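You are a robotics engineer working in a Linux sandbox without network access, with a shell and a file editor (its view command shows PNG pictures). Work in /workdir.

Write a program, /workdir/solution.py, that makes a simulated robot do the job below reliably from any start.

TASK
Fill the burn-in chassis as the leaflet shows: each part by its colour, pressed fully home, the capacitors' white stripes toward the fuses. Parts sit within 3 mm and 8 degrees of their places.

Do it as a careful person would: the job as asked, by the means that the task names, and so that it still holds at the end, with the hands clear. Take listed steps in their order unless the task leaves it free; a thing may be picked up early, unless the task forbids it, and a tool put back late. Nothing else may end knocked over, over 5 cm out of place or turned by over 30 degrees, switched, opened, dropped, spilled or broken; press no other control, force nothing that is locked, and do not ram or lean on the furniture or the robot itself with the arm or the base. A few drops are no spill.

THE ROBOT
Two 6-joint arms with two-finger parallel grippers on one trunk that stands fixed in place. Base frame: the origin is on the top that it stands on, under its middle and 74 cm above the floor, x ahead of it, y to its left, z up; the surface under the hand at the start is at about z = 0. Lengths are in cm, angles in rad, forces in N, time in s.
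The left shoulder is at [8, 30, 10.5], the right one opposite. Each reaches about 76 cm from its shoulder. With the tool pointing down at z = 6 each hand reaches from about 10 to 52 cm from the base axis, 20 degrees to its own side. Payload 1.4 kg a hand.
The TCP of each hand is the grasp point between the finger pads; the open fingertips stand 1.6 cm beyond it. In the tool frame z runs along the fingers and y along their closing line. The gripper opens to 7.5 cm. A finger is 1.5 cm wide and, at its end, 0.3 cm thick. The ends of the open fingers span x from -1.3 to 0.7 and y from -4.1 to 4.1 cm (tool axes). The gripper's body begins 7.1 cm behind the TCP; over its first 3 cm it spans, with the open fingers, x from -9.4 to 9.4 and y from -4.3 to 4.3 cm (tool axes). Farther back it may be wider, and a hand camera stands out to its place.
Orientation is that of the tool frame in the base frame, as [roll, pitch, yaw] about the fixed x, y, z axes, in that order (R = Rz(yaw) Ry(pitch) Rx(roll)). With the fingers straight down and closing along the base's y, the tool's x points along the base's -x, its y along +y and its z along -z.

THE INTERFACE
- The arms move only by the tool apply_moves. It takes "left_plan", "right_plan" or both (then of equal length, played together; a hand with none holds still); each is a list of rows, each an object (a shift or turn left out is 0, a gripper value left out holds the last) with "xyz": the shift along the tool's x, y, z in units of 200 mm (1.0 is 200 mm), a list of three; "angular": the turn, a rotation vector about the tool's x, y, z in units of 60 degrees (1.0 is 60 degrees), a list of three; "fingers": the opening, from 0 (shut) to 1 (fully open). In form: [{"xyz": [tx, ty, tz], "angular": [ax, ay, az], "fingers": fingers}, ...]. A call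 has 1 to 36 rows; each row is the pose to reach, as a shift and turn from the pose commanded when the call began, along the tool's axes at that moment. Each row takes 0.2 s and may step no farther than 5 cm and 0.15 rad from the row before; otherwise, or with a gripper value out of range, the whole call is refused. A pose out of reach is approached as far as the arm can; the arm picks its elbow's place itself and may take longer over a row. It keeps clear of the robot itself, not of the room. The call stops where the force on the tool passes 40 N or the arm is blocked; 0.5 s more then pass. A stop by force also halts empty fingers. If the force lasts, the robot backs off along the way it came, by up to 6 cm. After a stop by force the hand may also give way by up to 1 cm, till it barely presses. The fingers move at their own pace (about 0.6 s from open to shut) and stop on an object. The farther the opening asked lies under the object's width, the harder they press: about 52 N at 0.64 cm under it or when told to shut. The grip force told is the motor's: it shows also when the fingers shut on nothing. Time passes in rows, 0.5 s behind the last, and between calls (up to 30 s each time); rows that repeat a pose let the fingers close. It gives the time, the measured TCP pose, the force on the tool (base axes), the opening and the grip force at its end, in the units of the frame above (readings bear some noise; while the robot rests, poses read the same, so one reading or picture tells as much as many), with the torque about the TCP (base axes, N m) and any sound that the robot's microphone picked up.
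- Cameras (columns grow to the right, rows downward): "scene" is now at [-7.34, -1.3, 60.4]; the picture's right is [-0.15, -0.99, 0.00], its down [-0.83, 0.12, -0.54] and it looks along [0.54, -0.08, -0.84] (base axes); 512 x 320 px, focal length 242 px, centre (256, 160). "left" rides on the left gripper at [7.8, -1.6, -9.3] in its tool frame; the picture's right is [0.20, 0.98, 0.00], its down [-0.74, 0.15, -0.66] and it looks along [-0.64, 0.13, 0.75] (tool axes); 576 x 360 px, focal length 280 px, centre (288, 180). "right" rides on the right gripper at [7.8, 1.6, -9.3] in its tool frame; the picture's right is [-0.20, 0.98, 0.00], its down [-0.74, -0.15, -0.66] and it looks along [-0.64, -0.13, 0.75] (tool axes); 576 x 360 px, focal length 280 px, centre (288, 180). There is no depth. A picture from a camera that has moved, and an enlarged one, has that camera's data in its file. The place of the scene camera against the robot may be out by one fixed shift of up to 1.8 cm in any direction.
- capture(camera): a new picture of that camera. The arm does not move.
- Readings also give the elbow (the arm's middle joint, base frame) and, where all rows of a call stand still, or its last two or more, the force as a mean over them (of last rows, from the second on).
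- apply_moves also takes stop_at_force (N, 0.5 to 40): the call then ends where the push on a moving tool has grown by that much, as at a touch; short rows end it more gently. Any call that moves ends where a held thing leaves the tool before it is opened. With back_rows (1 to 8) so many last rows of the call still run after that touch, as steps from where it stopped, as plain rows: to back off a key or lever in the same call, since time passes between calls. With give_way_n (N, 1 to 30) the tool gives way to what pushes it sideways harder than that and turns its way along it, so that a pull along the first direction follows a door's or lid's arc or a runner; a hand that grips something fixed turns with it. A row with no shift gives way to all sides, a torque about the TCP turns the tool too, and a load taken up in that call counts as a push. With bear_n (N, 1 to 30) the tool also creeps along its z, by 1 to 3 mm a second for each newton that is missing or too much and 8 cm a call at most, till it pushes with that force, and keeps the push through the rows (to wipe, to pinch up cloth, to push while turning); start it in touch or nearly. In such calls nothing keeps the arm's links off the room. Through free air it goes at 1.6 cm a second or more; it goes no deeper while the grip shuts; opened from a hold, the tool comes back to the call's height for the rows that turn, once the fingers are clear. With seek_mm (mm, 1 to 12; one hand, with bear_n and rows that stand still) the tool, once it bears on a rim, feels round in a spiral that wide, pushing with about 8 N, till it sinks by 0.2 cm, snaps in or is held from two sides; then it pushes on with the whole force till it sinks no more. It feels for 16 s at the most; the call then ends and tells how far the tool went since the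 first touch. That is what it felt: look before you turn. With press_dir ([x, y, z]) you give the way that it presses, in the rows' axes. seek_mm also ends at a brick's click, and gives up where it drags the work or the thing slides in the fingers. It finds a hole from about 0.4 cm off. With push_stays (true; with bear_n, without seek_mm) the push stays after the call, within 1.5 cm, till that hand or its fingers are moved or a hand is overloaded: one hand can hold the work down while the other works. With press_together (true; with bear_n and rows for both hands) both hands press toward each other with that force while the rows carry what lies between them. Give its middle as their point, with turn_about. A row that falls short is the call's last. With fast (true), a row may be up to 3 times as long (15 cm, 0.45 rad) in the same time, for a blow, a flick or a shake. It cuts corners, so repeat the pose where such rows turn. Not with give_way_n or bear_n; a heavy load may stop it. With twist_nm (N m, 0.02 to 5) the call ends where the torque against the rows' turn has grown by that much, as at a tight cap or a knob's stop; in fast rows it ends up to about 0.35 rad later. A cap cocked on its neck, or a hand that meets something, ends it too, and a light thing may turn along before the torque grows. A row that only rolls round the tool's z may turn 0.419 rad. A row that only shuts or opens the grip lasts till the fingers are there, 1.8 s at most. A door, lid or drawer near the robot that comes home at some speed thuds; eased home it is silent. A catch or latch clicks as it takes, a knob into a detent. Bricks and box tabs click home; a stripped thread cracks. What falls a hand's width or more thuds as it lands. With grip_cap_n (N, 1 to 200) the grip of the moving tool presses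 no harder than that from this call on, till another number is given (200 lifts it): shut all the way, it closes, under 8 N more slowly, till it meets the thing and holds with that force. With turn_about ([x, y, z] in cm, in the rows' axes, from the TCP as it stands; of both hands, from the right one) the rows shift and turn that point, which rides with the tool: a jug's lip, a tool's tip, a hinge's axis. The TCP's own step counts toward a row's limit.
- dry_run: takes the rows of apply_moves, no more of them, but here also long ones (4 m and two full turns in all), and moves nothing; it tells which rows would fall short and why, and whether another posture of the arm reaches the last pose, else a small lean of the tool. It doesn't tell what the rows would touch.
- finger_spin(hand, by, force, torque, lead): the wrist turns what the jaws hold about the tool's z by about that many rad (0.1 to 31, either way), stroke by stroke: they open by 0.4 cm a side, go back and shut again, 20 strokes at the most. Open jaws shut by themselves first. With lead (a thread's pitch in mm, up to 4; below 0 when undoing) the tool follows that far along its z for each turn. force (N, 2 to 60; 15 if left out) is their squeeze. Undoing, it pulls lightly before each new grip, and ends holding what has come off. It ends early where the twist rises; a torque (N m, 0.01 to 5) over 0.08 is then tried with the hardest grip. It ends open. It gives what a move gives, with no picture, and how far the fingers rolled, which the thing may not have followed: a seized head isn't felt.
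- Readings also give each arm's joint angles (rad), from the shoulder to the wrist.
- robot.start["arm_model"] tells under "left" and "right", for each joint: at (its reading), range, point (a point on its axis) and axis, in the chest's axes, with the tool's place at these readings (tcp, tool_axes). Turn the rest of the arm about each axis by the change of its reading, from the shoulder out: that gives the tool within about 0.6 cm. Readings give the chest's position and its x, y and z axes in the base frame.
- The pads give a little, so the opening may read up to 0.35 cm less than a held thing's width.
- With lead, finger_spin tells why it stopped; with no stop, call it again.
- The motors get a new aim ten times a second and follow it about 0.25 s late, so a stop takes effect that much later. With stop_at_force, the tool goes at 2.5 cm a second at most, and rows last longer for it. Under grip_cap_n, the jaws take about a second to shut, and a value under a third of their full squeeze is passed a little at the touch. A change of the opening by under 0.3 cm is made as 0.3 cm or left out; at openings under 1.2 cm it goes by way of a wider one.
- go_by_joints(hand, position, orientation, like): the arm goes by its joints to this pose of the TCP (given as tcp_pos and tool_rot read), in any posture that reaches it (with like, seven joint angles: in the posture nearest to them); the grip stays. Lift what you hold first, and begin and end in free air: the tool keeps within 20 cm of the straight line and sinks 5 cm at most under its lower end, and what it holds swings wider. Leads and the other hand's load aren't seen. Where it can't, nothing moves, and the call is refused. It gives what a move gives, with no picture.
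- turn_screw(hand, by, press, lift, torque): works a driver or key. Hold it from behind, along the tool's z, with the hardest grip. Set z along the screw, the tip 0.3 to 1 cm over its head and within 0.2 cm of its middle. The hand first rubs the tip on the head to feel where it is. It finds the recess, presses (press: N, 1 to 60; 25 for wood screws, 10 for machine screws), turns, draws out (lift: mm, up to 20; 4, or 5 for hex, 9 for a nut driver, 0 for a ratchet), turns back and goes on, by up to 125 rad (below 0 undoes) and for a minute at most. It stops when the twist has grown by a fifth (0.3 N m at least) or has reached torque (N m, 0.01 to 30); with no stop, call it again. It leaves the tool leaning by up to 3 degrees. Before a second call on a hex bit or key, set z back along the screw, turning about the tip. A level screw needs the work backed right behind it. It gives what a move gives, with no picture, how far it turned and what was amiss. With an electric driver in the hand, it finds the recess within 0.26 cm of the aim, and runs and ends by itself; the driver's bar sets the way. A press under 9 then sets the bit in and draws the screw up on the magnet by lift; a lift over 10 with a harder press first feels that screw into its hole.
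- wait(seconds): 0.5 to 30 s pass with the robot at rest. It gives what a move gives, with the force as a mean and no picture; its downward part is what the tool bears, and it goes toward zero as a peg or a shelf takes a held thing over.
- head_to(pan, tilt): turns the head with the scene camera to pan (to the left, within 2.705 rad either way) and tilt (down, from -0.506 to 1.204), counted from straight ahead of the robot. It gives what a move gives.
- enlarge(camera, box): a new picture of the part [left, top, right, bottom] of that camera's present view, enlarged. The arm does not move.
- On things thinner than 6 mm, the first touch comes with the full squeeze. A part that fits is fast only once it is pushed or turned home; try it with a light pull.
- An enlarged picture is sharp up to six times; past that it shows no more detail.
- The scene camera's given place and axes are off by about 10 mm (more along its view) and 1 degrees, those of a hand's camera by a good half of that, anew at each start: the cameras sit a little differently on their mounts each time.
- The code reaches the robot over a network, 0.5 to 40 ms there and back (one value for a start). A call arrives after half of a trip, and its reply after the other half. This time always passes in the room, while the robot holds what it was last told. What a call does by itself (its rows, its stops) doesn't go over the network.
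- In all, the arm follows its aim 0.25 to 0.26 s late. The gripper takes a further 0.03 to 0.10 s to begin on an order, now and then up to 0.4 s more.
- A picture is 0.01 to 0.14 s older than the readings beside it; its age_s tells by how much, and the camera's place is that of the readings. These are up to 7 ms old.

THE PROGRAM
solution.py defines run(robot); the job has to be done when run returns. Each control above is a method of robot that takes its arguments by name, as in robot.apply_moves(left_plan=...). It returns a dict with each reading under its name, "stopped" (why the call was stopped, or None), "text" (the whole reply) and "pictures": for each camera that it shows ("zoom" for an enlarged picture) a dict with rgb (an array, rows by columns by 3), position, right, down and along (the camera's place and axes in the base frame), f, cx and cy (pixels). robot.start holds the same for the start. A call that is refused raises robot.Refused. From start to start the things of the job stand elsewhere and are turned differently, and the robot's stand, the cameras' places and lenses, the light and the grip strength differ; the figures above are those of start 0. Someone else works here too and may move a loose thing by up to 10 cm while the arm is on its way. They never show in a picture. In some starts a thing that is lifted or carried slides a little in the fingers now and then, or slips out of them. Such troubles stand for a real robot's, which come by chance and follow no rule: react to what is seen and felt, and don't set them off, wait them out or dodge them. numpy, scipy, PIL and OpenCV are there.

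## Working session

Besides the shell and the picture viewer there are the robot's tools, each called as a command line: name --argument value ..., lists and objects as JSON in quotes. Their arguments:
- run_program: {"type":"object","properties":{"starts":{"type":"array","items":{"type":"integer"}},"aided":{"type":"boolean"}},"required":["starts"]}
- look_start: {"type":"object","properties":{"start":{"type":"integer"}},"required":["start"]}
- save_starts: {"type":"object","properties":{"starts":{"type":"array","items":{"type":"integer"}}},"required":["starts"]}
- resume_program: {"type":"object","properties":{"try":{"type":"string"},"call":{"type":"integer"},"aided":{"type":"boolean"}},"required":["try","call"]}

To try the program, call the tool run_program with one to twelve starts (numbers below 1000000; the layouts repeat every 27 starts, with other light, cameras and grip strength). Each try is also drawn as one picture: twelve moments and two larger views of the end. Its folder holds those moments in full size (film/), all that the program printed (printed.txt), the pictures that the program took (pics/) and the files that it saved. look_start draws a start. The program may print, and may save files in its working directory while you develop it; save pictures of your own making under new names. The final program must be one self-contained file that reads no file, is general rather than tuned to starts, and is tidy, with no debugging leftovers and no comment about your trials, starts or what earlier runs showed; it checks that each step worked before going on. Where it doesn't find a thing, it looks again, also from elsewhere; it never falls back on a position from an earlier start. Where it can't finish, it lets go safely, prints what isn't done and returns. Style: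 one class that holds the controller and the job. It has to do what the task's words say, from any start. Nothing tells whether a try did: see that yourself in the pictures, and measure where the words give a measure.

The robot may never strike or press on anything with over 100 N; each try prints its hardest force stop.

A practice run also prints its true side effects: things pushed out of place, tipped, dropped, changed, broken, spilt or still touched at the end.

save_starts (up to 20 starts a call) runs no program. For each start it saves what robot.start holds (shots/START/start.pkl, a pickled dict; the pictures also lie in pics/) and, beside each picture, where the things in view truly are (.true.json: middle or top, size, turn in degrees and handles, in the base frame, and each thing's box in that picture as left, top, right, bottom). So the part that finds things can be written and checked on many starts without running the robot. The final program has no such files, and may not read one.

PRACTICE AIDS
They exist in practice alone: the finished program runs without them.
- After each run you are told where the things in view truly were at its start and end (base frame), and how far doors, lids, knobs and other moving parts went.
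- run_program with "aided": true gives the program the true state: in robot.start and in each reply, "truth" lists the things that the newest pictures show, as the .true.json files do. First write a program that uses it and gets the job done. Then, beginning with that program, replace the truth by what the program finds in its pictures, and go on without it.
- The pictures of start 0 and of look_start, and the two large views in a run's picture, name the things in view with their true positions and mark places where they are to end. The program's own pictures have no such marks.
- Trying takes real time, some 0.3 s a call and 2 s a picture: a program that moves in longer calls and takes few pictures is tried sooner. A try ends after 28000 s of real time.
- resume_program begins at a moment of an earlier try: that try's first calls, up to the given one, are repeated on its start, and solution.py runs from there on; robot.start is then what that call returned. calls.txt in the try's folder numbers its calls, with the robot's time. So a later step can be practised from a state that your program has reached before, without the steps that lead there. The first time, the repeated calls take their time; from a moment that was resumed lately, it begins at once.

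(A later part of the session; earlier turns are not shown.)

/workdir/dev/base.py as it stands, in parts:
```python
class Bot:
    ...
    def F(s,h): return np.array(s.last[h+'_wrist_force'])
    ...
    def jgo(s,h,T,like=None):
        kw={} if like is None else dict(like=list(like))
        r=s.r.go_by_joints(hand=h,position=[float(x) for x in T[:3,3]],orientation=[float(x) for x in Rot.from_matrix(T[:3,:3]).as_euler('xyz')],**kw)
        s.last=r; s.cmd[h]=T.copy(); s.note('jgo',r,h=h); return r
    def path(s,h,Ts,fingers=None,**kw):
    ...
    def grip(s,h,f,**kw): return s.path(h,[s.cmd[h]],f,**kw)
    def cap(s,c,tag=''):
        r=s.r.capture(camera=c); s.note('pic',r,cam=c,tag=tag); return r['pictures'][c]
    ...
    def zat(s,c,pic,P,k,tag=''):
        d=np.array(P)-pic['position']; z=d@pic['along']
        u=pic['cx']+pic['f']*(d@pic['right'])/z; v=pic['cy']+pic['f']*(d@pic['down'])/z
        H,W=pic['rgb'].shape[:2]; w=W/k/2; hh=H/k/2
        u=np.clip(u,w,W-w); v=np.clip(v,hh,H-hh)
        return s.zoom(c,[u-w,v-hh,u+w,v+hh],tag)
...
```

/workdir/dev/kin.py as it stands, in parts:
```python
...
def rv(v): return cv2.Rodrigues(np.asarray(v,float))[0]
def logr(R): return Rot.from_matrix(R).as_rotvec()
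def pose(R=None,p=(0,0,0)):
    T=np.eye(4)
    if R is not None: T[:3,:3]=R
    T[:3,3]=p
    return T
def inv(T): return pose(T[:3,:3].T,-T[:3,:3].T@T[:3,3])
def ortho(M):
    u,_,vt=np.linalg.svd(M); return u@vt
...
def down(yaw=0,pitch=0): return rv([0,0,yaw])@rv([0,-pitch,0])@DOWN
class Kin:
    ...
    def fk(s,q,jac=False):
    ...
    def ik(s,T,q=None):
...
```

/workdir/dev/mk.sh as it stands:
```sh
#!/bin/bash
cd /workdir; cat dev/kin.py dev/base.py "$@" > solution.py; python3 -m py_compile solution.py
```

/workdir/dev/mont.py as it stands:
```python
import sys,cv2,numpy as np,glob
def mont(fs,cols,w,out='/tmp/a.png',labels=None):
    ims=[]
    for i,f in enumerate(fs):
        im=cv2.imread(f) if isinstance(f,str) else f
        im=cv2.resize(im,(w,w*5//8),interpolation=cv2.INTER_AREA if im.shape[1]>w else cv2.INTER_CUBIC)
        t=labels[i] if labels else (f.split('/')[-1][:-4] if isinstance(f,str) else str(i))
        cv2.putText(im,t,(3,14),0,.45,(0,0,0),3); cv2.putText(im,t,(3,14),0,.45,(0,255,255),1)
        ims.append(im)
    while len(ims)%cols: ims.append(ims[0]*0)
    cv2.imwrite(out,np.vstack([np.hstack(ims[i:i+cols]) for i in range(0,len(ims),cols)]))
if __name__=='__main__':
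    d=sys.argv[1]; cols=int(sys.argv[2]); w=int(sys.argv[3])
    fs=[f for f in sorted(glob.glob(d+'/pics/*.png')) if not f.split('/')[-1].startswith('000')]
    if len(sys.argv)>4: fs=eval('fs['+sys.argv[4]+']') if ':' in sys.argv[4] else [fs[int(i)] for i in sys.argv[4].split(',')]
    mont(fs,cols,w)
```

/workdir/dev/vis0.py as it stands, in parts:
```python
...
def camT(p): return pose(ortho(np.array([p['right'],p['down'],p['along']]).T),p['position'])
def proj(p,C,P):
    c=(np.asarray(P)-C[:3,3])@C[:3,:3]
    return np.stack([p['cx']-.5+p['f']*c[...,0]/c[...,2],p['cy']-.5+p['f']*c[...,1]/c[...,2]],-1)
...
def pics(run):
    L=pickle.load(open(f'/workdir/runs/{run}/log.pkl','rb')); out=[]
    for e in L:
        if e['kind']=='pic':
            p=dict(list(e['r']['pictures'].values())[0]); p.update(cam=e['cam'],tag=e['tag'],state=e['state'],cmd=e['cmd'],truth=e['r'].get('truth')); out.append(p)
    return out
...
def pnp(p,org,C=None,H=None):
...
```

run_program --starts '[0,3]' --aided true

```text
start 0: the program ran to its end; ended at 225 s after 208 calls; force stops 0; side effects: none; picture: runs/007_start0/film.png
truly, at the start (base frame, cm): blue plug-in capacitor middle [41.9, 12.6, 2.1], turned 155.0 degrees; brown plug-in capacitor middle [42.6, 25.7, 2.1], turned 135.0 degrees; brown plug-in capacitor middle [43.1, -26.2, 2.1], turned 7.0 degrees; blue plug-in capacitor middle [43.0, -36.1, 2.1], turned 147.0 degrees; orange plug-in relay middle [38.5, 13.0, 3.6], turned -90.0 degrees; orange plug-in relay middle [51.0, 20.1, 2.1], turned -89.0 degrees; orange plug-in relay middle [38.5, -25.0, 3.6], turned -90.0 degrees; red shorting link middle [53.5, -37.7, 1.2], turned 73.0 degrees; red shorting link middle [30.5, -31.5, 3.1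], turned -90.0 degrees; yellow blade fuse middle [30.5, -25.0, 3.1], turned -90.0 degrees; blue blade fuse middle [32.0, 9.8, 2.0], turned -179.0 degrees; yellow blade fuse middle [31.3, 26.7, 1.3], turned -123.0 degrees; blue blade fuse middle [26.9, 21.0, 1.3], turned 152.0 degrees; burn-in chassis middle [37.5, -6.0, 2.5], turned -90.0 degrees; burn-in kit board middle [36.5, -6.0, 1.3], turned -90.0 degrees; burn-in leaflet middle [63.5, -13.0, 13.3], turned -90.0 degrees
truly, at the end (base frame, cm): blue plug-in capacitor middle [41.9, 12.6, 2.1], turned 155.0 degrees; brown plug-in capacitor middle [42.6, 25.7, 2.1], turned 135.0 degrees; brown plug-in capacitor middle [43.1, -26.2, 2.1], turned 7.0 degrees; blue plug-in capacitor middle [43.0, -36.1, 2.1], turned 147.0 degrees; orange plug-in relay middle [38.5, 13.0, 3.6], turned -90.0 degrees; orange plug-in relay middle [51.0, 20.1, 2.1], turned -89.0 degrees; orange plug-in relay middle [38.5, -25.0, 3.6], turned -90.0 degrees; red shorting link middle [53.5, -37.7, 1.2], turned 73.0 degrees; red shorting link middle [30.5, -31.5, 3.1], turned -90.0 degrees; yellow blade fuse middle [30.5, -25.0, 3.1], turned -90.0 degrees; blue blade fuse middle [32.0, 9.8, 2.0], turned -179.0 degrees; yellow blade fuse middle [31.3, 26.7, 1.3], turned -123.0 degrees; blue blade fuse middle [26.9, 21.0, 1.3], turned 152.0 degrees; burn-in chassis middle [37.5, -6.0, 2.5], turned -90.0 degrees; burn-in kit board middle [36.5, -6.0, 1.3], turned -90.0 degrees
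real 227.34466934204102

start 3: the program ran to its end; ended at 217 s after 208 calls; force stops 0; side effects: none; picture: runs/007_start3/film.png
truly, at the start (base frame, cm): blue plug-in capacitor middle [56.4, 9.2, 1.3], turned 3.0 degrees; brown plug-in capacitor middle [41.9, 15.0, 2.0], turned -13.0 degrees; brown plug-in capacitor middle [46.5, -30.0, 4.2], turned 0.0 degrees; blue plug-in capacitor middle [40.4, -43.4, 2.1], turned -135.0 degrees; orange plug-in relay middle [50.2, -0.5, 2.1], turned -91.0 degrees; orange plug-in relay middle [32.3, 20.6, 2.1], turned -58.0 degrees; orange plug-in relay middle [38.5, -30.0, 3.6], turned -90.0 degrees; red shorting link middle [45.5, -40.7, 1.4], turned -139.0 degrees; red shorting link middle [30.5, -36.5, 3.1], turned -90.0 degrees; yellow blade fuse middle [30.5, -30.0, 3.1], turned -90.0 degrees; blue blade fuse middle [30.5, 8.0, 3.1], turned -90.0 degrees; yellow blade fuse middle [30.5, 14.5, 3.1], turned -90.0 degrees; blue blade fuse middle [25.0, 8.0, 3.1], turned -90.0 degrees; burn-in chassis middle [37.5, -11.0, 2.5], turned -90.0 degrees; burn-in kit board middle [36.5, -11.0, 1.3], turned -90.0 degrees; burn-in leaflet middle [63.5, -18.0, 13.3], turned -90.0 degrees
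truly, at the end (base frame, cm): blue plug-in capacitor middle [56.4, 9.2, 1.3], turned 3.0 degrees; brown plug-in capacitor middle [41.9, 15.0, 2.0], turned -13.0 degrees; brown plug-in capacitor middle [46.5, -30.0, 4.2], turned 0.0 degrees; blue plug-in capacitor middle [40.4, -43.4, 2.1], turned -135.0 degrees; orange plug-in relay middle [50.2, -0.5, 2.1], turned -91.0 degrees; orange plug-in relay middle [32.3, 20.6, 2.1], turned -58.0 degrees; orange plug-in relay middle [38.5, -30.0, 3.6], turned -90.0 degrees; red shorting link middle [45.5, -40.7, 1.4], turned -139.0 degrees; red shorting link middle [30.5, -36.5, 3.1], turned -90.0 degrees; yellow blade fuse middle [30.5, -30.0, 3.1], turned -90.0 degrees; blue blade fuse middle [30.5, 8.0, 3.1], turned -90.0 degrees; yellow blade fuse middle [30.5, 14.5, 3.1], turned -90.0 degrees; blue blade fuse middle [25.0, 8.0, 3.1], turned -90.0 degrees; burn-in chassis middle [37.5, -11.0, 2.5], turned -90.0 degrees; burn-in kit board middle [36.5, -11.0, 1.3], turned -90.0 degrees; burn-in leaflet middle [63.5, -18.0, 13.3], turned -90.0 degrees
real 218.92589735984802
```

```bash
ls /workdir/runs
```

```text
003_start0
004_start3
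005_start0
006_start0
007_start0
007_start3
```

```bash
cd /workdir; cat > dev/fitcal.py <<'E'
import sys; sys.path.insert(0,'/workdir/dev')
from vis0 import *
import os
if not os.path.exists('/tmp/cal.pkl'):
    D={}
    for run,org,sn in(('007_start0',[37.5,-6],0),('007_start3',[37.5,-11],3)):
        P=pics(run); st=pickle.load(open(f'shots/{sn}/start.pkl','rb'))
        for h in('left','right'):
            k=Kin(st,h); L=[]
            for p in P:
                if p['cam']!=h: continue
                try: C,uv,j,rms=pnp(p,org)
                except Exception as e: continue
                if len(j)<12 or rms>.3: continue
                q=np.array(p['state'][h+'_joint angles'])[J]
                T=pose(Rot.from_euler('xyz',p['state'][h+'_tool_rot']).as_matrix(),p['state'][h+'_tcp_pos'])
                L.append(dict(q=q,T=T,C0=camT(p),C=C,qc=k.ik(p['cmd'][h],q)[0],F=p['state'][h+'_wrist_force'],M=p['state'][h+'_ft_torque']))
            D[run,h]=(k,L)
    pickle.dump(D,open('/tmp/cal.pkl','wb'))
D=pickle.load(open('/tmp/cal.pkl','rb'))
np.set_printoptions(suppress=True,linewidth=170,precision=3)
def grav(k,q):
    T,Jm,P=k.fk(q,True); A=Jm[3:].T
    pts=[(P[1]+P[2])/2,(P[2]+P[3])/2,P[3],P[4],P[5]+T[:3,2]*3]; ms=[1.4,1.0,.45,.35,.7]; first=[1,2,3,4,5]
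    return np.array([sum(m*9.81*np.cross(c-P[i],[0,0,-1])@A[i]/100 for c,m,f in zip(pts,ms,first) if f>=i) for i in range(6)])
for key,(k,L) in D.items():
    print(key,len(L))
    Ms=[inv(l['T'])@l['C0'] for l in L]; M0=pose(ortho(np.mean([m[:3,:3] for m in Ms],0)),np.mean([m[:3,3] for m in Ms],0))
    print(' mount',M0[:3,3],np.std([m[:3,3] for m in Ms],0), 'fk err',np.std([k.fk(l['q'])[:3,3]-l['T'][:3,3] for l in L],0))
    for l in L:
        l['q2']=k.ik(l['C0']@inv(M0),l['q'])[0]; l['g']=grav(k,l['q']); l['e']=l['qc']-l['q2']
    E=np.array([l['e'] for l in L]); G=np.array([l['g'] for l in L])
    print(' cmd-read 10/50/90 mrad',np.percentile(E,[5,25,50,75,95],axis=0).T.round(4).__mul__(1000).tolist())
    print(' grav',G.mean(0),G.std(0))
    for name in('off','off+g','off+g+e','off+g+e+sg','off+e+sg+base'):
        def f(v,full=False):
            M=M0@pose(rv(v[9:12]),v[6:9]); out=[]
            for l in L:
                q=l['q2']+v[:6]
                if '+g' in name or 'base' in name: q=q+v[12:18]*l['g']
                if '+e' in name: q=q+v[18:24]*l['e']
                if 'sg' in name: q=q+v[24:30]*np.tanh(l['g']/.1)
                C=k.fk(q)@M
                if 'base' in name: C=pose(rv(v[33:36]),v[30:33])@C
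                A=C@inv(M); B=l['C']@inv(M)
                out.append(np.r_[A[:3,3]-B[:3,3],logr(A[:3,:3]@B[:3,:3].T)*15])
            out=np.array(out)
            return out if full else np.r_[out.ravel(),v*.02]
        r=least_squares(f,np.zeros(36),loss='soft_l1',f_scale=.1); o=f(r.x,True)
        print('  ',name,'res mm',o[:,:3].std(0)*10,'deg',np.degrees(o[:,3:].std(0)/15))
        if name in('off','off+g+e+sg'): print('      off',np.degrees(r.x[:6]),'mount',r.x[6:9],np.degrees(r.x[9:12]),'\n      g',r.x[12:18]*1e3,'e',r.x[18:24],'sg',r.x[24:30]*1e3)
E
python3 dev/fitcal.py
```

```text
('007_start0', 'left') 46
 mount [ 7.711 -1.61  -9.374] [0.027 0.043 0.02 ] fk err [0.024 0.025 0.029]
 cmd-read 10/50/90 mrad [[-4.3, -2.5, 0.3, 3.0, 5.7], [-27.5, -22.5, -6.3, 17.7, 22.1], [-21.8, -12.4, 7.7, 16.400000000000002, 22.599999999999998], [-20.1, -17.5, -10.8, 11.5, 17.7], [-11.5, -8.9, -0.2, 7.2, 8.8], [-19.099999999999998, -16.299999999999997, -8.5, 14.9, 17.6]]
 grav [0.    9.05  5.322 0.405 0.003 0.   ] [0.    1.137 0.151 0.135 0.009 0.   ]
   off res mm [0.794 8.055 1.311] deg [0.219 0.277 0.357]
      off [-1.962  2.222 -0.866  2.119 -0.825 18.195] mount [2.981 1.056 0.997] [ -0.029 -11.364  13.462] 
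      g [0. 0. 0. 0. 0. 0.] e [0. 0. 0. 0. 0. 0.] sg [0. 0. 0. 0. 0. 0.]
   off+g res mm [0.74  8.025 0.639] deg [0.273 0.242 0.345]
   off+g+e res mm [0.603 7.865 0.528] deg [0.266 0.16  0.155]
   off+g+e+sg res mm [0.553 7.89  0.534] deg [0.265 0.155 0.155]
      off [-1.924  1.546 -2.625 -1.767 -0.762  4.449] mount [0.33  0.443 0.776] [-0.108 -2.484  3.041] 
      g [ -0.     -1.474  12.229 -15.384 359.88    0.747] e [-0.685 -0.08  -0.073 -0.234 -0.103 -0.345] sg [ -0.     26.981 -45.812  85.618 -56.111  12.98 ]
   off+e+sg+base res mm [0.39  7.944 0.196] deg [0.091 0.087 0.122]
('007_start0', 'right') 50
 mount [ 7.74   1.604 -9.346] [0.018 0.017 0.016] fk err [0.026 0.027 0.026]
 cmd-read 10/50/90 mrad [[-8.4, -6.2, -0.0, 5.1000000000000005, 6.8], [-23.5, -18.2, -11.6, 15.5, 22.3], [-23.599999999999998, -16.8, 7.9, 11.700000000000001, 16.6], [-17.8, -12.8, -6.0, 12.3, 16.6], [-14.9, -10.8, -6.6, 5.4, 9.700000000000001], [-18.1, -14.3, -0.6, 13.4, 16.7]]
 grav [ 0.     6.844  5.322  0.39   0.001 -0.   ] [0.    1.005 0.156 0.169 0.012 0.   ]
   off res mm [0.601 0.826 0.772] deg [0.189 0.182 0.401]
      off [-0.253 -0.509  1.284 -1.686 -1.345 -4.608] mount [ 0.959  0.199 -0.235] [-0.669 -2.816  3.189] 
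      g [0. 0. 0. 0. 0. 0.] e [0. 0. 0. 0. 0. 0.] sg [0. 0. 0. 0. 0. 0.]
   off+g res mm [0.579 0.752 0.465] deg [0.152 0.166 0.393]
   off+g+e res mm [0.399 0.459 0.435] deg [0.123 0.12  0.136]
   off+g+e+sg res mm [0.403 0.454 0.433] deg [0.121 0.12  0.136]
      off [-0.254 -0.895  0.414 -1.614 -1.379 -0.024] mount [-0.033  0.002  0.079] [-0.595  0.2   -0.268] 
      g [  0.      2.446  -0.15   11.191 953.279  31.637] e [-0.42  -0.053 -0.045 -0.149 -0.223 -0.388] sg [  0.    -15.619   7.233   7.574 -93.304 318.309]
   off+e+sg+base res mm [0.353 0.325 0.231] deg [0.061 0.091 0.11 ]
('007_start3', 'left') 44
 mount [ 7.921 -1.65  -9.264] [0.025 0.027 0.015] fk err [0.032 0.023 0.029]
 cmd-read 10/50/90 mrad [[-6.0, -4.0, -0.7, 3.9, 5.4], [-26.700000000000003, -21.1, -10.4, 19.8, 29.2], [-30.5, -21.2, 0.9, 7.3, 12.1], [-13.700000000000001, -8.7, 5.2, 12.9, 24.1], [-14.4, -9.2, -2.5, 9.299999999999999, 13.0], [-20.0, -14.7, 7.4, 14.200000000000001, 19.0]]
 grav [0.    9.595 5.421 0.522 0.005 0.   ] [0.    1.105 0.157 0.124 0.01  0.   ]
   off res mm [1.036 1.008 1.377] deg [0.121 0.18  0.193]
      off [-0.693  2.364 -1.56   1.514 -0.052 -7.783] mount [-0.673  1.2    0.549] [-0.124  1.348 -1.398] 
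      g [0. 0. 0. 0. 0. 0.] e [0. 0. 0. 0. 0. 0.] sg [0. 0. 0. 0. 0. 0.]
   off+g res mm [0.948 1.04  0.637] deg [0.174 0.159 0.194]
   off+g+e res mm [0.534 0.753 0.439] deg [0.157 0.145 0.096]
   off+g+e+sg res mm [0.533 0.752 0.439] deg [0.157 0.145 0.096]
      off [-0.685  1.866 -1.941 -0.787 -0.045 -7.344] mount [-0.548  1.285  0.391] [-0.193  1.068 -1.096] 
      g [   0.      -1.836    6.726   -6.75  -326.989   -2.365] e [-0.607 -0.072 -0.062 -0.084 -0.089 -0.147] sg [ -0.     32.573 -33.873  42.673  26.062 -18.323]
   off+e+sg+base res mm [0.32  0.304 0.254] deg [0.062 0.058 0.05 ]
('007_start3', 'right') 50
 mount [ 7.753  1.6   -9.352] [0.018 0.018 0.014] fk err [0.022 0.025 0.026]
 cmd-read 10/50/90 mrad [[-9.1, -6.2, -0.1, 5.1000000000000005, 7.7], [-22.599999999999998, -18.4, -9.700000000000001, 13.2, 17.4], [-20.0, -15.4, 10.4, 14.9, 20.2], [-18.8, -15.8, -9.6, 11.0, 15.0], [-13.799999999999999, -10.8, -7.1000000000000005, 4.0, 10.1], [-15.9, -13.299999999999999, 0.1, 12.7, 16.6]]
 grav [ 0.     6.107  5.321  0.389 -0.001 -0.   ] [0.    0.987 0.16  0.171 0.012 0.   ]
   off res mm [0.363 1.125 0.537] deg [0.16  0.139 0.204]
      off [ 0.012  0.644  0.021 -0.258  1.41   0.889] mount [0.542 0.497 0.542] [ 0.101 -1.395  1.833] 
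      g [0. 0. 0. 0. 0. 0.] e [0. 0. 0. 0. 0. 0.] sg [0. 0. 0. 0. 0. 0.]
   off+g res mm [0.341 0.993 0.389] deg [0.122 0.103 0.196]
   off+g+e res mm [0.257 0.508 0.321] deg [0.119 0.071 0.076]
   off+g+e+sg res mm [0.213 0.506 0.316] deg [0.118 0.064 0.077]
      off [ 0.027  0.246 -1.362 -0.563  1.384 -0.836] mount [0.892 0.394 0.702] [ 0.05  -2.537  3.158] 
      g [-0.     0.016  8.183 -2.34  87.406 11.804] e [-0.462 -0.075 -0.058 -0.078 -0.126 -0.125] sg [ -0.      4.299 -23.774  13.644 -17.973 121.844]
   off+e+sg+base res mm [0.178 0.305 0.228] deg [0.033 0.048 0.058]/workdir/dev/vis0.py:36: RuntimeWarning: divide by zero encountered in divide
  wgt=np.clip((wht*.9-g[sl])/(wht*.9-blk),0,1)*d1
```

```bash
cd /workdir
cat > /tmp/t.py <<'E'
import sys; sys.path.insert(0,'/workdir/dev')
from vis0 import *
np.set_printoptions(suppress=True,linewidth=170,precision=3)
D=pickle.load(open('/tmp/cal.pkl','rb'))
for key,(k,L) in D.items():
    tau=[];E=[]
    for l in L:
        T,Jm,_=k.fk(l['q'],True); Jm[:3]/=100
        tau.append(Jm.T@np.r_[l['F'],l['M']]); E.append(l['qc']-k.ik(l['T'],l['q'])[0])
    tau=np.array(tau);E=np.array(E)
    print(key,[np.polyfit(E[:,j],tau[:,j],1).round(2).tolist() for j in range(6)],[round(float(np.corrcoef(E[:,j],tau[:,j])[0,1]),2) for j in range(6)])
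P=pics('005_start0')
def plane(p,T,ax,val,r0,r1,s=50):
    a,b=np.meshgrid(np.arange(r0[0],r0[1],1/s),np.arange(r1[0],r1[1],1/s))
    X=np.stack([a,a*0+val,b] if ax==1 else [a*0+val,a,b],-1)@T[:3,:3].T+T[:3,3]
    uv=proj(p,camT(p),X).astype(np.float32); im=cv2.remap(p['rgb'],uv[...,0],uv[...,1],cv2.INTER_CUBIC)
    im=(255*(im/255.)**.6).astype(np.uint8)
    for g in range(int(r0[0]),int(r0[1])+1): cv2.line(im,(int((g-r0[0])*s),0),(int((g-r0[0])*s),2000),(255,0,0) if g==0 else (90,160,255),1)
    for g in range(int(r1[0]),int(r1[1])+1): cv2.line(im,(0,int((g-r1[0])*s)),(2000,int((g-r1[0])*s)),(255,0,0) if g==0 else (90,160,255),1)
    return im
TT=lambda p:pose(Rot.from_euler('xyz',p['state']['left_tool_rot']).as_matrix(),p['state']['left_tcp_pos'])
a=plane(P[3],TT(P[3]),1,-4.5,(-12,9),(-14,4),40); b=plane(P[5],TT(P[5]),0,-1,(-9,9),(-14,4),40)
cv2.imwrite('/tmp/a.png',np.hstack([a,b])[...,::-1])
E
python3 /tmp/t.py
```

```text
('007_start0', 'left') [[-31.89, -0.16], [42.88, 0.15], [-138.81, -0.05], [102.14, 0.31], [-8.79, 0.0], [-2.04, 0.09]] [-0.29, 0.86, -0.9, 0.77, -0.54, -0.13]
('007_start0', 'right') [[-52.85, -0.09], [28.84, -0.0], [-122.4, -0.37], [58.1, -0.22], [0.08, 0.03], [-4.05, -0.01]] [-0.77, 0.76, -0.94, 0.59, 0.0, -0.28]
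('007_start3', 'left') [[-13.42, 0.04], [43.35, 0.35], [-121.64, -0.62], [118.56, -0.12], [-5.24, 0.03], [-1.62, -0.04]] [-0.14, 0.81, -0.82, 0.81, -0.38, -0.09]
('007_start3', 'right') [[-45.45, 0.02], [35.36, 0.13], [-128.07, 0.16], [66.26, -0.01], [-2.96, 0.0], [-3.12, -0.02]] [-0.72, 0.82, -0.95, 0.68, -0.13, -0.22]
```

View /tmp/a.png

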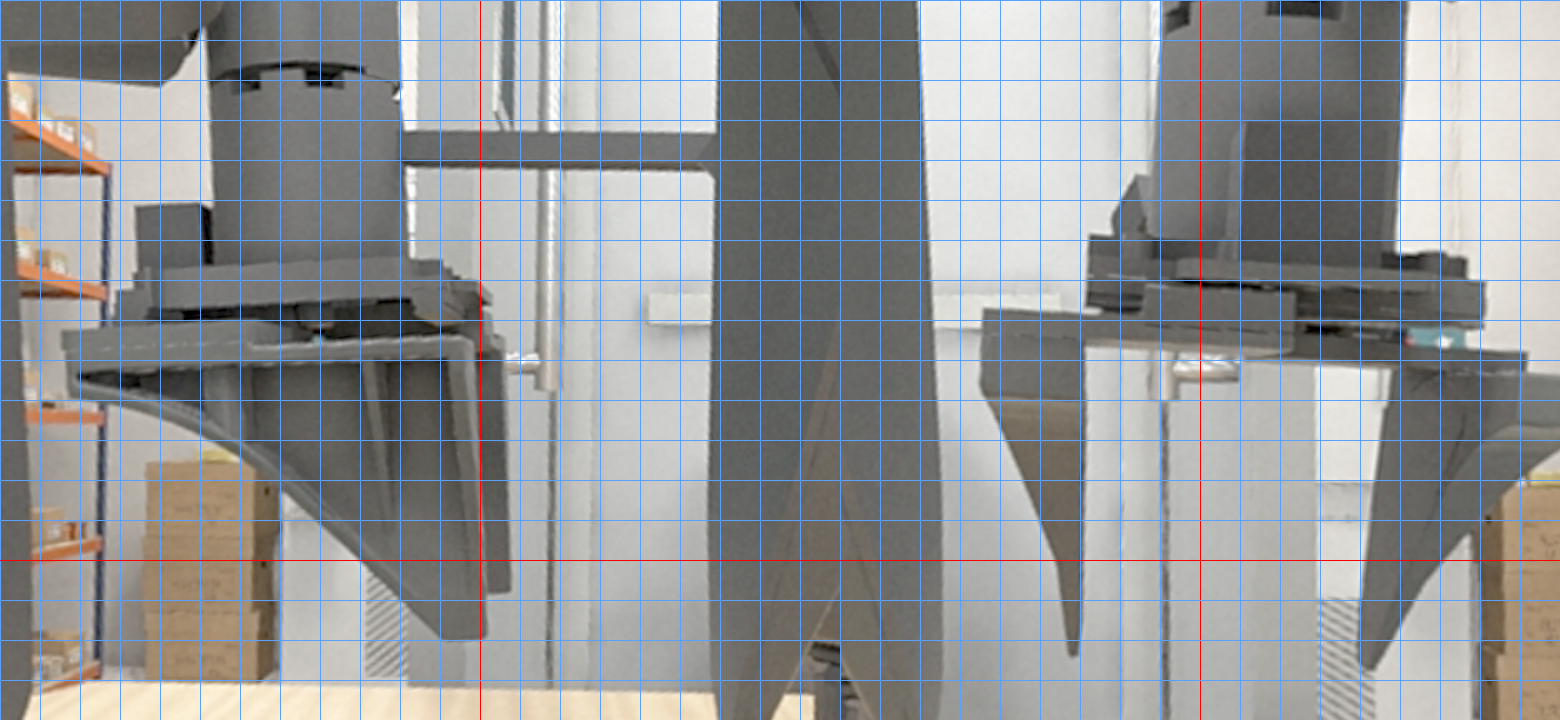

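```bash
cd /workdir
cat > dev/e4.py <<'E'
def job(b):
    t0=time.time(); rng=np.random.default_rng(1)
    np.set_printoptions(suppress=True,linewidth=170,precision=1)
    for h,sg in(('right',1),('left',-1)):
        b.jgo(h,pose(down(1.*sg,0),[12,-14*sg,6]))
        for f in (1,.65,.4,.2,0):
            b.grip(h,f); b.r.wait(seconds=.5); p=b.cap(h,'fing')
            if f in(1,.4,0): b.zat(h,p,(b.T(h)@[0,0,.5,1])[:3],2.5,'fingz')
        b.grip(h,1)
        b.jgo(h,pose(down(0,.1),[32,-30*sg,12]))
    h='right'; k=b.k[h]
    b.jgo(h,pose(down(0,.2),[40,-14,10]))
    qc=k.ik(b.cmd[h],b.q(h))[0]; qr=k.ik(b.T(h),b.q(h))[0]; q0=qc.copy()
    steps=[30]+[2]*5+[-8]*5+[-2]*6+[8]*4+[2]*6+[-60,60,-60,60] 
    for st in steps:
        qc=qc+st*1e-3*np.array([.4,1,-1,1,.6,1]); b.path(h,[k.fk(qc)]); q=k.ik(b.T(h),b.q(h))[0]
        print(st,'dq',(q-qr)*1e3,'e',(qc-q)*1e3,b.F(h)); qr=q
    for i in range(3):
        b.last=b.r.wait(seconds=2); q=k.ik(b.T(h),b.q(h))[0]; print('wait dq',(q-qr)*1e3); qr=q
    print('real',time.time()-t0)
E
dev/mk.sh dev/e4.py
```

```text
(no output)
```

run_program --starts '[0,7]'

```text
start 0: the program ran to its end; ended at 58 s after 77 calls; force stops 0; side effects: none; picture: runs/008_start0/film.png
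truly, at the start (base frame, cm): blue plug-in capacitor middle [41.9, 12.6, 2.1], turned 155.0 degrees; brown plug-in capacitor middle [42.6, 25.7, 2.1], turned 135.0 degrees; brown plug-in capacitor middle [43.1, -26.2, 2.1], turned 7.0 degrees; blue plug-in capacitor middle [43.0, -36.1, 2.1], turned 147.0 degrees; orange plug-in relay middle [38.5, 13.0, 3.6], turned -90.0 degrees; orange plug-in relay middle [51.0, 20.1, 2.1], turned -89.0 degrees; orange plug-in relay middle [38.5, -25.0, 3.6], turned -90.0 degrees; red shorting link middle [53.5, -37.7, 1.2], turned 73.0 degrees; red shorting link middle [30.5, -31.5, 3.1], turned -90.0 degrees; yellow blade fuse middle [30.5, -25.0, 3.1], turned -90.0 degrees; blue blade fuse middle [32.0, 9.8, 2.0], turned -179.0 degrees; yellow blade fuse middle [31.3, 26.7, 1.3], turned -123.0 degrees; blue blade fuse middle [26.9, 21.0, 1.3], turned 152.0 degrees; burn-in chassis middle [37.5, -6.0, 2.5], turned -90.0 degrees; burn-in kit board middle [36.5, -6.0, 1.3], turned -90.0 degrees; burn-in leaflet middle [63.5, -13.0, 13.3], turned -90.0 degrees
truly, at the end (base frame, cm): blue plug-in capacitor middle [41.9, 12.6, 2.1], turned 155.0 degrees; brown plug-in capacitor middle [42.6, 25.7, 2.1], turned 135.0 degrees; brown plug-in capacitor middle [43.1, -26.2, 2.1], turned 7.0 degrees; blue plug-in capacitor middle [43.0, -36.1, 2.1], turned 147.0 degrees; orange plug-in relay middle [38.5, 13.0, 3.6], turned -90.0 degrees; orange plug-in relay middle [51.0, 20.1, 2.1], turned -89.0 degrees; orange plug-in relay middle [38.5, -25.0, 3.6], turned -90.0 degrees; red shorting link middle [53.5, -37.7, 1.2], turned 73.0 degrees; red shorting link middle [30.5, -31.5, 3.1], turned -90.0 degrees; yellow blade fuse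 middle [30.5, -25.0, 3.1], turned -90.0 degrees; blue blade fuse middle [32.0, 9.8, 2.0], turned -179.0 degrees; yellow blade fuse middle [31.3, 26.7, 1.3], turned -123.0 degrees; blue blade fuse middle [26.9, 21.0, 1.3], turned 152.0 degrees; burn-in chassis middle [37.5, -6.0, 2.5], turned -90.0 degrees; burn-in kit board middle [36.5, -6.0, 1.3], turned -90.0 degrees; burn-in leaflet middle [63.5, -13.0, 13.3], turned -90.0 degrees
] e [  5.1  19.3 -17.8  11.4  11.6  11.7] [-7.1 -4.7 -3.4]
-8 dq [0. 0. 0. 0. 0. 0.] e [ 1.9 11.3 -9.8  3.4  6.8  3.7] [-5.2 -2.3 -2.1]
-8 dq [-1.7 -2.1  3.  -2.6 -1.3  0.2] e [ 0.4  5.4 -4.7 -2.   3.3 -4.4] [-3.3 -1.1 -1. ]
-8 dq [-0.9 -0.9  0.9 -1.1 -0.  -2.9] e [-1.9 -1.7  2.4 -8.9 -1.5 -9.5] [1.5 1.1 1.1]
-8 dq [0. 0. 0. 0. 0. 0.] e [ -5.1  -9.7  10.4 -16.9  -6.3 -17.5] [1.  1.2 1.2]
-8 dq [ -1.3   0.1   5.5 -11.3  -2.2 -13.5] e [ -7.1 -17.8  12.9 -13.6  -8.8 -12. ] [6.4 3.8 2.1]
-2 dq [ 0.4  0.1 -0.1 -1.5  1.5 -1.7] e [ -8.3 -19.8  15.  -14.1 -11.5 -12.3] [5.5 3.1 2.2]
-2 dq [0. 0. 0. 0. 0. 0.] e [ -9.1 -21.8  17.  -16.1 -12.7 -14.3] [5.8 3.6 2.4]
-2 dq [-1.4 -0.4  0.7 -0.3 -4.6 -6.5] e [ -8.5 -23.4  18.3 -17.8  -9.3  -9.8] [4.9 3.3 0.9]
-2 dq [0. 0. 0. 0. 0. 0.] e [ -9.3 -25.4  20.3 -19.8 -10.5 -11.8] [4.  3.6 1.9]
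-2 dq [  0.2  -2.4  11.7 -11.9  -0.7  -3.9] e [-10.3 -25.   10.6  -9.9 -10.9  -9.9] [7.1 5.  2.1]
-2 dq [-2.8 -3.4  4.  -4.1 -5.2 -1.1] e [ -8.3 -23.7   8.6  -7.8  -6.9 -10.8] [8.3 4.8 2.1]
8 dq [ 1.   2.1 -3.   3.1  2.5  1.2] e [ -6.1 -17.8   3.7  -3.   -4.6  -3.9] [ 2.6  1.7 -0.3]
8 dq [ 0.7 -2.   2.7 -2.4  1.3  2.5] e [-3.5 -7.8 -7.1  7.4 -1.1  1.6] [ 1.6  1.6 -1. ]
8 dq [ 1.7  0.3 -0.1 -0.3 -0.1 -0.3] e [ -2.   -0.2 -15.   15.7   3.7   9.9] [-0.1 -0.1 -1.3]
8 dq [ 1.1  2.8 -8.8 15.2  0.8  8.9] e [  0.1   5.  -14.2   8.5   7.8   9. ] [-5.  -3.8 -2.7]
2 dq [-0.3  0.  -0.   1.1 -0.1  1.8] e [  1.2   7.  -16.2   9.4   9.1   9.2] [-3.4 -2.3 -2.2]
2 dq [ 0.9 -0.4  0.1 -0.6  0.6  0.8] e [  1.1   9.4 -18.3  12.    9.7  10.4] [-4.5 -1.5 -1.8]
2 dq [-0.5 -0.2 -1.3  2.5 -0.2  1.5] e [  2.4  11.6 -19.   11.5  11.1  10.9] [-7.1 -2.5 -3.7]
2 dq [ 0.8 -0.4  0.2  0.1 -0.2 -1.2] e [  2.4  14.  -21.2  13.3  12.5  14.1] [-6.9 -3.4 -3. ]
2 dq [-0.9 -0.5 -2.9  2.1 -0.4  5.9] e [  4.1  16.5 -20.4  13.2  14.1  10.2] [-6.5 -3.9 -2.4]
2 dq [-0.5  1.8 -2.5  2.8 -0.3  3.6] e [  5.5  16.7 -19.8  12.4  15.6   8.6] [-5.5 -3.9 -3.2]
-60 dq [ -9.1 -18.4  28.8 -29.6  -7.8 -33.2] e [ -9.5 -24.9  11.3 -18.1 -12.6 -18.2] [7.  4.3 1.6]
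60 dq [  5.   12.4 -29.8  21.    7.9  24. ] e [  9.5  22.7 -18.9  20.9  15.5  17.8] [-6.6 -4.3 -2.4]
-60 dq [ -6.2 -13.3  33.1 -21.2 -10.4 -25.1] e [ -8.2 -23.9   8.  -17.9 -10.1 -17.1] [7.2 4.8 2. ]
60 dq [  7.9  17.9 -38.4  24.5  13.6  25. ] e [  7.8  18.1 -13.5  17.6  12.4  17.9] [-6.  -4.5 -2.4]
wait dq [ 1.   3.1 -2.  10.2  2.6  6.8]
wait dq [-0.4 -0.2 -0.2 -0.6 -1.9 -0.5]
wait dq [ 0.7 -1.1  1.1 -1.8  1.   0.6]
real 49.81483769416809

start 7: the program ran to its end; ended at 58 s after 77 calls; force stops 0; side effects: none; picture: runs/008_start7/film.png
truly, at the start (base frame, cm): blue plug-in capacitor middle [55.3, 11.4, 1.2], turned 50.0 degrees; brown plug-in capacitor middle [41.8, 18.3, 2.1], turned 35.0 degrees; brown plug-in capacitor middle [49.3, -32.9, 2.0], turned -91.0 degrees; blue plug-in capacitor middle [46.0, -51.7, 1.3], turned -65.0 degrees; orange plug-in relay middle [35.1, 8.8, 2.1], turned 177.0 degrees; orange plug-in relay middle [45.7, 19.9, 2.1], turned 35.0 degrees; orange plug-in relay middle [35.0, -29.7, 2.1], turned 4.0 degrees; red shorting link middle [39.4, -41.4, 1.4], turned 12.0 degrees; red shorting link middle [30.5, -36.5, 3.1], turned -90.0 degrees; yellow blade fuse middle [30.5, -30.0, 3.1], turned -90.0 degrees; blue blade fuse middle [30.5, 8.0, 3.1], turned -90.0 degrees; yellow blade fuse middle [29.0, 15.8, 3.2], turned 0.0 degrees; blue blade fuse middle [22.8, 11.9, 1.3], turned -104.0 degrees; burn-in chassis middle [37.5, -11.0, 2.5], turned -90.0 degrees; burn-in kit board middle [36.5, -11.0, 1.3], turned -90.0 degrees; burn-in leaflet middle [64.0, -19.2, 13.3], turned -89.0 degrees
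truly, at the end (base frame, cm): blue plug-in capacitor middle [55.3, 11.4, 1.2], turned 50.0 degrees; brown plug-in capacitor middle [41.8, 18.3, 2.1], turned 35.0 degrees; brown plug-in capacitor middle [49.3, -32.9, 2.0], turned -91.0 degrees; orange plug-in relay middle [35.1, 8.8, 2.1], turned 177.0 degrees; orange plug-in relay middle [45.7, 19.9, 2.1], turned 35.0 degrees; orange plug-in relay middle [35.0, -29.7, 2.1], turned 4.0 degrees; red shorting link middle [30.5, -36.5, 3.1], turned -90.0 degrees; yellow blade fuse middle [30.5, -30.0, 3.1], turned -90.0 degrees; blue blade fuse middle [30.5, 8.0, 3.1], turned -90.0 degrees; yellow blade fuse middle [29.0, 15.8, 3.2], turned 0.0 degrees; blue blade fuse middle [22.8, 11.9, 1.3], turned -104.0 degrees; burn-in chassis middle [37.5, -11.0, 2.5], turned -90.0 degrees; burn-in kit board middle [36.5, -11.0, 1.3], turned -90.0 degrees; burn-in leaflet middle [64.0, -19.2, 13.3], turned -89.0 degrees
.8 -4.9 -3.1]
-8 dq [-0.3 -1.4  1.6 -2.   0.8 -0.4] e [  0.5  10.3 -10.3   2.3   8.2   4.1] [-7.3 -4.3 -3. ]
-8 dq [-2.5 -1.2  1.7 -1.4 -1.9 -0.5] e [-0.3  3.5 -4.  -4.3  5.3 -3.4] [-0.1 -0.9  0.2]
-8 dq [-2.3  0.  -0.8  0.6 -0.4 -2.3] e [ -1.2  -4.5   4.8 -12.9   0.8  -9.1] [-1.6  0.7  0.2]
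-8 dq [ 0.2 -0.3 -0.5 -8.9  0.9 -2.5] e [ -4.6 -12.3  13.2 -12.   -4.9 -14.6] [3.9 1.9 2.2]
-8 dq [ -0.8  -0.1  -0.2  -0.7  -1.8 -10.7] e [ -7.  -20.1  21.4 -19.3  -7.9 -11.8] [4.4 2.2 1.3]
-2 dq [-0.8 -0.1  2.2 -6.2 -1.6 -6.2] e [ -7.  -22.1  21.3 -15.1  -7.5  -7.6] [5.9 4.7 2. ]
-2 dq [-3.1  0.8 -0.3 -0.8 -0.5 -3.1] e [ -4.7 -24.9  23.6 -16.4  -8.2  -6.6] [6.  3.9 2.2]
-2 dq [0. 0. 0. 0. 0. 0.] e [ -5.5 -26.9  25.6 -18.4  -9.4  -8.6] [6.  3.4 1.6]
-2 dq [ -0.1  -3.2  17.2 -10.8  -0.1  -3.8] e [ -6.1 -25.6  10.4  -9.6 -10.5  -6.7] [7.5 4.6 1.6]
-2 dq [ 0.3 -1.8 -0.2 -3.5 -0.1 -2.1] e [ -7.2 -25.8  12.5  -8.  -11.6  -6.6] [5.8 5.5 2. ]
-2 dq [-0.1 -0.6 -0.4  0.9 -0.  -0.1] e [ -7.9 -27.2  14.9 -11.  -12.8  -8.5] [6.1 4.6 0.1]
8 dq [-1.3 -1.1  2.  -1.6 -1.7  0.6] e [ -3.4 -18.1   4.9  -1.3  -6.3  -1.1] [4.7 4.  2.1]
8 dq [ 1.4  0.8 -1.2  1.3  2.1  1.4] e [ -1.5 -10.9  -1.9   5.4  -3.6   5.5] [4.7 2.2 0.7]
8 dq [ 0.1  1.2 -1.3  1.9 -1.  -0.7] e [ 1.6 -4.2 -8.6 11.5  2.2 14.2] [-0.4 -0.1 -1.3]
8 dq [ 2.8 -0.7  1.   3.4  0.6 11.1] e [  1.9   4.6 -17.6  16.1   6.4  11.1] [-1.8 -2.3 -1.7]
2 dq [ 0.7  0.  -2.8  9.9  1.   5.2] e [  2.    6.5 -16.7   8.1   6.6   7.9] [-5.6 -2.9 -3. ]
2 dq [ 0.3 -0.2 -0.1  0.3  0.1  0.3] e [  2.5   8.7 -18.6   9.8   7.8   9.6] [-5.5 -3.4 -3.3]
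2 dq [ 0.4  0.4 -0.9  0.7  0.2  1.4] e [  2.9  10.4 -19.7  11.1   8.7  10.2] [-3.7 -2.8 -2.5]
2 dq [-0.8  2.4 -9.4  7.   0.2  1.2] e [  4.5  10.  -12.4   6.1   9.8  11. ] [-6.8 -2.6 -2.8]
2 dq [-0.  -0.9  1.3 -0.4  0.  -0. ] e [  5.3  12.9 -15.6   8.4  11.   13. ] [-7.  -4.1 -3.1]
2 dq [ 0.6 -0.5  0.7 -0.9  0.8  2.5] e [  5.5  15.4 -18.3  11.3  11.3  12.5] [-4.2 -3.6 -2.2]
-60 dq [ -9.6 -13.3  22.9 -27.1  -9.  -29.7] e [ -8.9 -31.3  18.7 -21.5 -15.7 -17.8] [6.2 4.9 1.8]
60 dq [  9.5   3.3 -16.3  16.9   8.3  26.5] e [  5.7  25.4 -25.   21.5  12.   15.7] [-7.  -4.7 -3.5]
-60 dq [-10.   -5.2  19.5 -21.5 -10.9 -25.3] e [ -8.3 -29.3  15.5 -17.  -13.1 -18.9] [7.2 4.2 1.7]
60 dq [  5.5   8.5 -23.6  20.4   6.8  22.7] e [ 10.2  22.1 -20.8  22.6  16.1  18.4] [-7.  -3.9 -2.8]
wait dq [ 1.6  3.  -0.7  6.3  1.8  7.2]
wait dq [ 0.4 -1.5  1.7 -2.4  0.   0.2]
wait dq [ 0.1  0.5 -1.1  0.6  0.   0.1]
real 49.59889578819275
```

```bash
cd /workdir; cat runs/008_start0/printed.txt; python3 dev/mont.py runs/008_start0 4 440
```

```text
30 dq [  4.7  19.5 -25.8   7.4  30.6  59.8] e [  0.3  24.6 -27.8  23.7  11.8  14.2] [-7.  -3.2 -2.8]
2 dq [ 0.2  6.1 -9.4 10.3  2.9  3.7] e [  0.9  20.6 -20.4  15.4  10.   12.4] [-7.2 -3.9 -3.4]
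2 dq [-0.2  0.8 -1.6  3.4  0.9  0. ] e [  1.9  21.7 -20.9  14.   10.3  14.4] [-6.1 -4.2 -2.7]
2 dq [-0.2  7.1 -6.9  5.8  3.   7.1] e [  2.9  16.6 -15.9  10.2   8.6   9.3] [-6.2 -3.5 -2.3]
2 dq [-0.5  0.9 -1.3  2.3 -0.6  1.7] e [  4.2  17.7 -16.7   9.9  10.4   9.6] [-7.1 -3.8 -2.7]
2 dq [-0.1  0.4 -0.9  0.5 -0.  -0.1] e [  5.1  19.3 -17.8  11.4  11.6  11.7] [-7.1 -4.7 -3.4]
-8 dq [0. 0. 0. 0. 0. 0.] e [ 1.9 11.3 -9.8  3.4  6.8  3.7] [-5.2 -2.3 -2.1]
-8 dq [-1.7 -2.1  3.  -2.6 -1.3  0.2] e [ 0.4  5.4 -4.7 -2.   3.3 -4.4] [-3.3 -1.1 -1. ]
-8 dq [-0.9 -0.9  0.9 -1.1 -0.  -2.9] e [-1.9 -1.7  2.4 -8.9 -1.5 -9.5] [1.5 1.1 1.1]
-8 dq [0. 0. 0. 0. 0. 0.] e [ -5.1  -9.7  10.4 -16.9  -6.3 -17.5] [1.  1.2 1.2]
-8 dq [ -1.3   0.1   5.5 -11.3  -2.2 -13.5] e [ -7.1 -17.8  12.9 -13.6  -8.8 -12. ] [6.4 3.8 2.1]
-2 dq [ 0.4  0.1 -0.1 -1.5  1.5 -1.7] e [ -8.3 -19.8  15.  -14.1 -11.5 -12.3] [5.5 3.1 2.2]
-2 dq [0. 0. 0. 0. 0. 0.] e [ -9.1 -21.8  17.  -16.1 -12.7 -14.3] [5.8 3.6 2.4]
-2 dq [-1.4 -0.4  0.7 -0.3 -4.6 -6.5] e [ -8.5 -23.4  18.3 -17.8  -9.3  -9.8] [4.9 3.3 0.9]
-2 dq [0. 0. 0. 0. 0. 0.] e [ -9.3 -25.4  20.3 -19.8 -10.5 -11.8] [4.  3.6 1.9]
-2 dq [  0.2  -2.4  11.7 -11.9  -0.7  -3.9] e [-10.3 -25.   10.6  -9.9 -10.9  -9.9] [7.1 5.  2.1]
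-2 dq [-2.8 -3.4  4.  -4.1 -5.2 -1.1] e [ -8.3 -23.7   8.6  -7.8  -6.9 -10.8] [8.3 4.8 2.1]
8 dq [ 1.   2.1 -3.   3.1  2.5  1.2] e [ -6.1 -17.8   3.7  -3.   -4.6  -3.9] [ 2.6  1.7 -0.3]
8 dq [ 0.7 -2.   2.7 -2.4  1.3  2.5] e [-3.5 -7.8 -7.1  7.4 -1.1  1.6] [ 1.6  1.6 -1. ]
8 dq [ 1.7  0.3 -0.1 -0.3 -0.1 -0.3] e [ -2.   -0.2 -15.   15.7   3.7   9.9] [-0.1 -0.1 -1.3]
8 dq [ 1.1  2.8 -8.8 15.2  0.8  8.9] e [  0.1   5.  -14.2   8.5   7.8   9. ] [-5.  -3.8 -2.7]
2 dq [-0.3  0.  -0.   1.1 -0.1  1.8] e [  1.2   7.  -16.2   9.4   9.1   9.2] [-3.4 -2.3 -2.2]
2 dq [ 0.9 -0.4  0.1 -0.6  0.6  0.8] e [  1.1   9.4 -18.3  12.    9.7  10.4] [-4.5 -1.5 -1.8]
2 dq [-0.5 -0.2 -1.3  2.5 -0.2  1.5] e [  2.4  11.6 -19.   11.5  11.1  10.9] [-7.1 -2.5 -3.7]
2 dq [ 0.8 -0.4  0.2  0.1 -0.2 -1.2] e [  2.4  14.  -21.2  13.3  12.5  14.1] [-6.9 -3.4 -3. ]
2 dq [-0.9 -0.5 -2.9  2.1 -0.4  5.9] e [  4.1  16.5 -20.4  13.2  14.1  10.2] [-6.5 -3.9 -2.4]
2 dq [-0.5  1.8 -2.5  2.8 -0.3  3.6] e [  5.5  16.7 -19.8  12.4  15.6   8.6] [-5.5 -3.9 -3.2]
-60 dq [ -9.1 -18.4  28.8 -29.6  -7.8 -33.2] e [ -9.5 -24.9  11.3 -18.1 -12.6 -18.2] [7.  4.3 1.6]
60 dq [  5.   12.4 -29.8  21.    7.9  24. ] e [  9.5  22.7 -18.9  20.9  15.5  17.8] [-6.6 -4.3 -2.4]
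-60 dq [ -6.2 -13.3  33.1 -21.2 -10.4 -25.1] e [ -8.2 -23.9   8.  -17.9 -10.1 -17.1] [7.2 4.8 2. ]
60 dq [  7.9  17.9 -38.4  24.5  13.6  25. ] e [  7.8  18.1 -13.5  17.6  12.4  17.9] [-6.  -4.5 -2.4]
wait dq [ 1.   3.1 -2.  10.2  2.6  6.8]
wait dq [-0.4 -0.2 -0.2 -0.6 -1.9 -0.5]
wait dq [ 0.7 -1.1  1.1 -1.8  1.   0.6]
real 49.81483769416809
```

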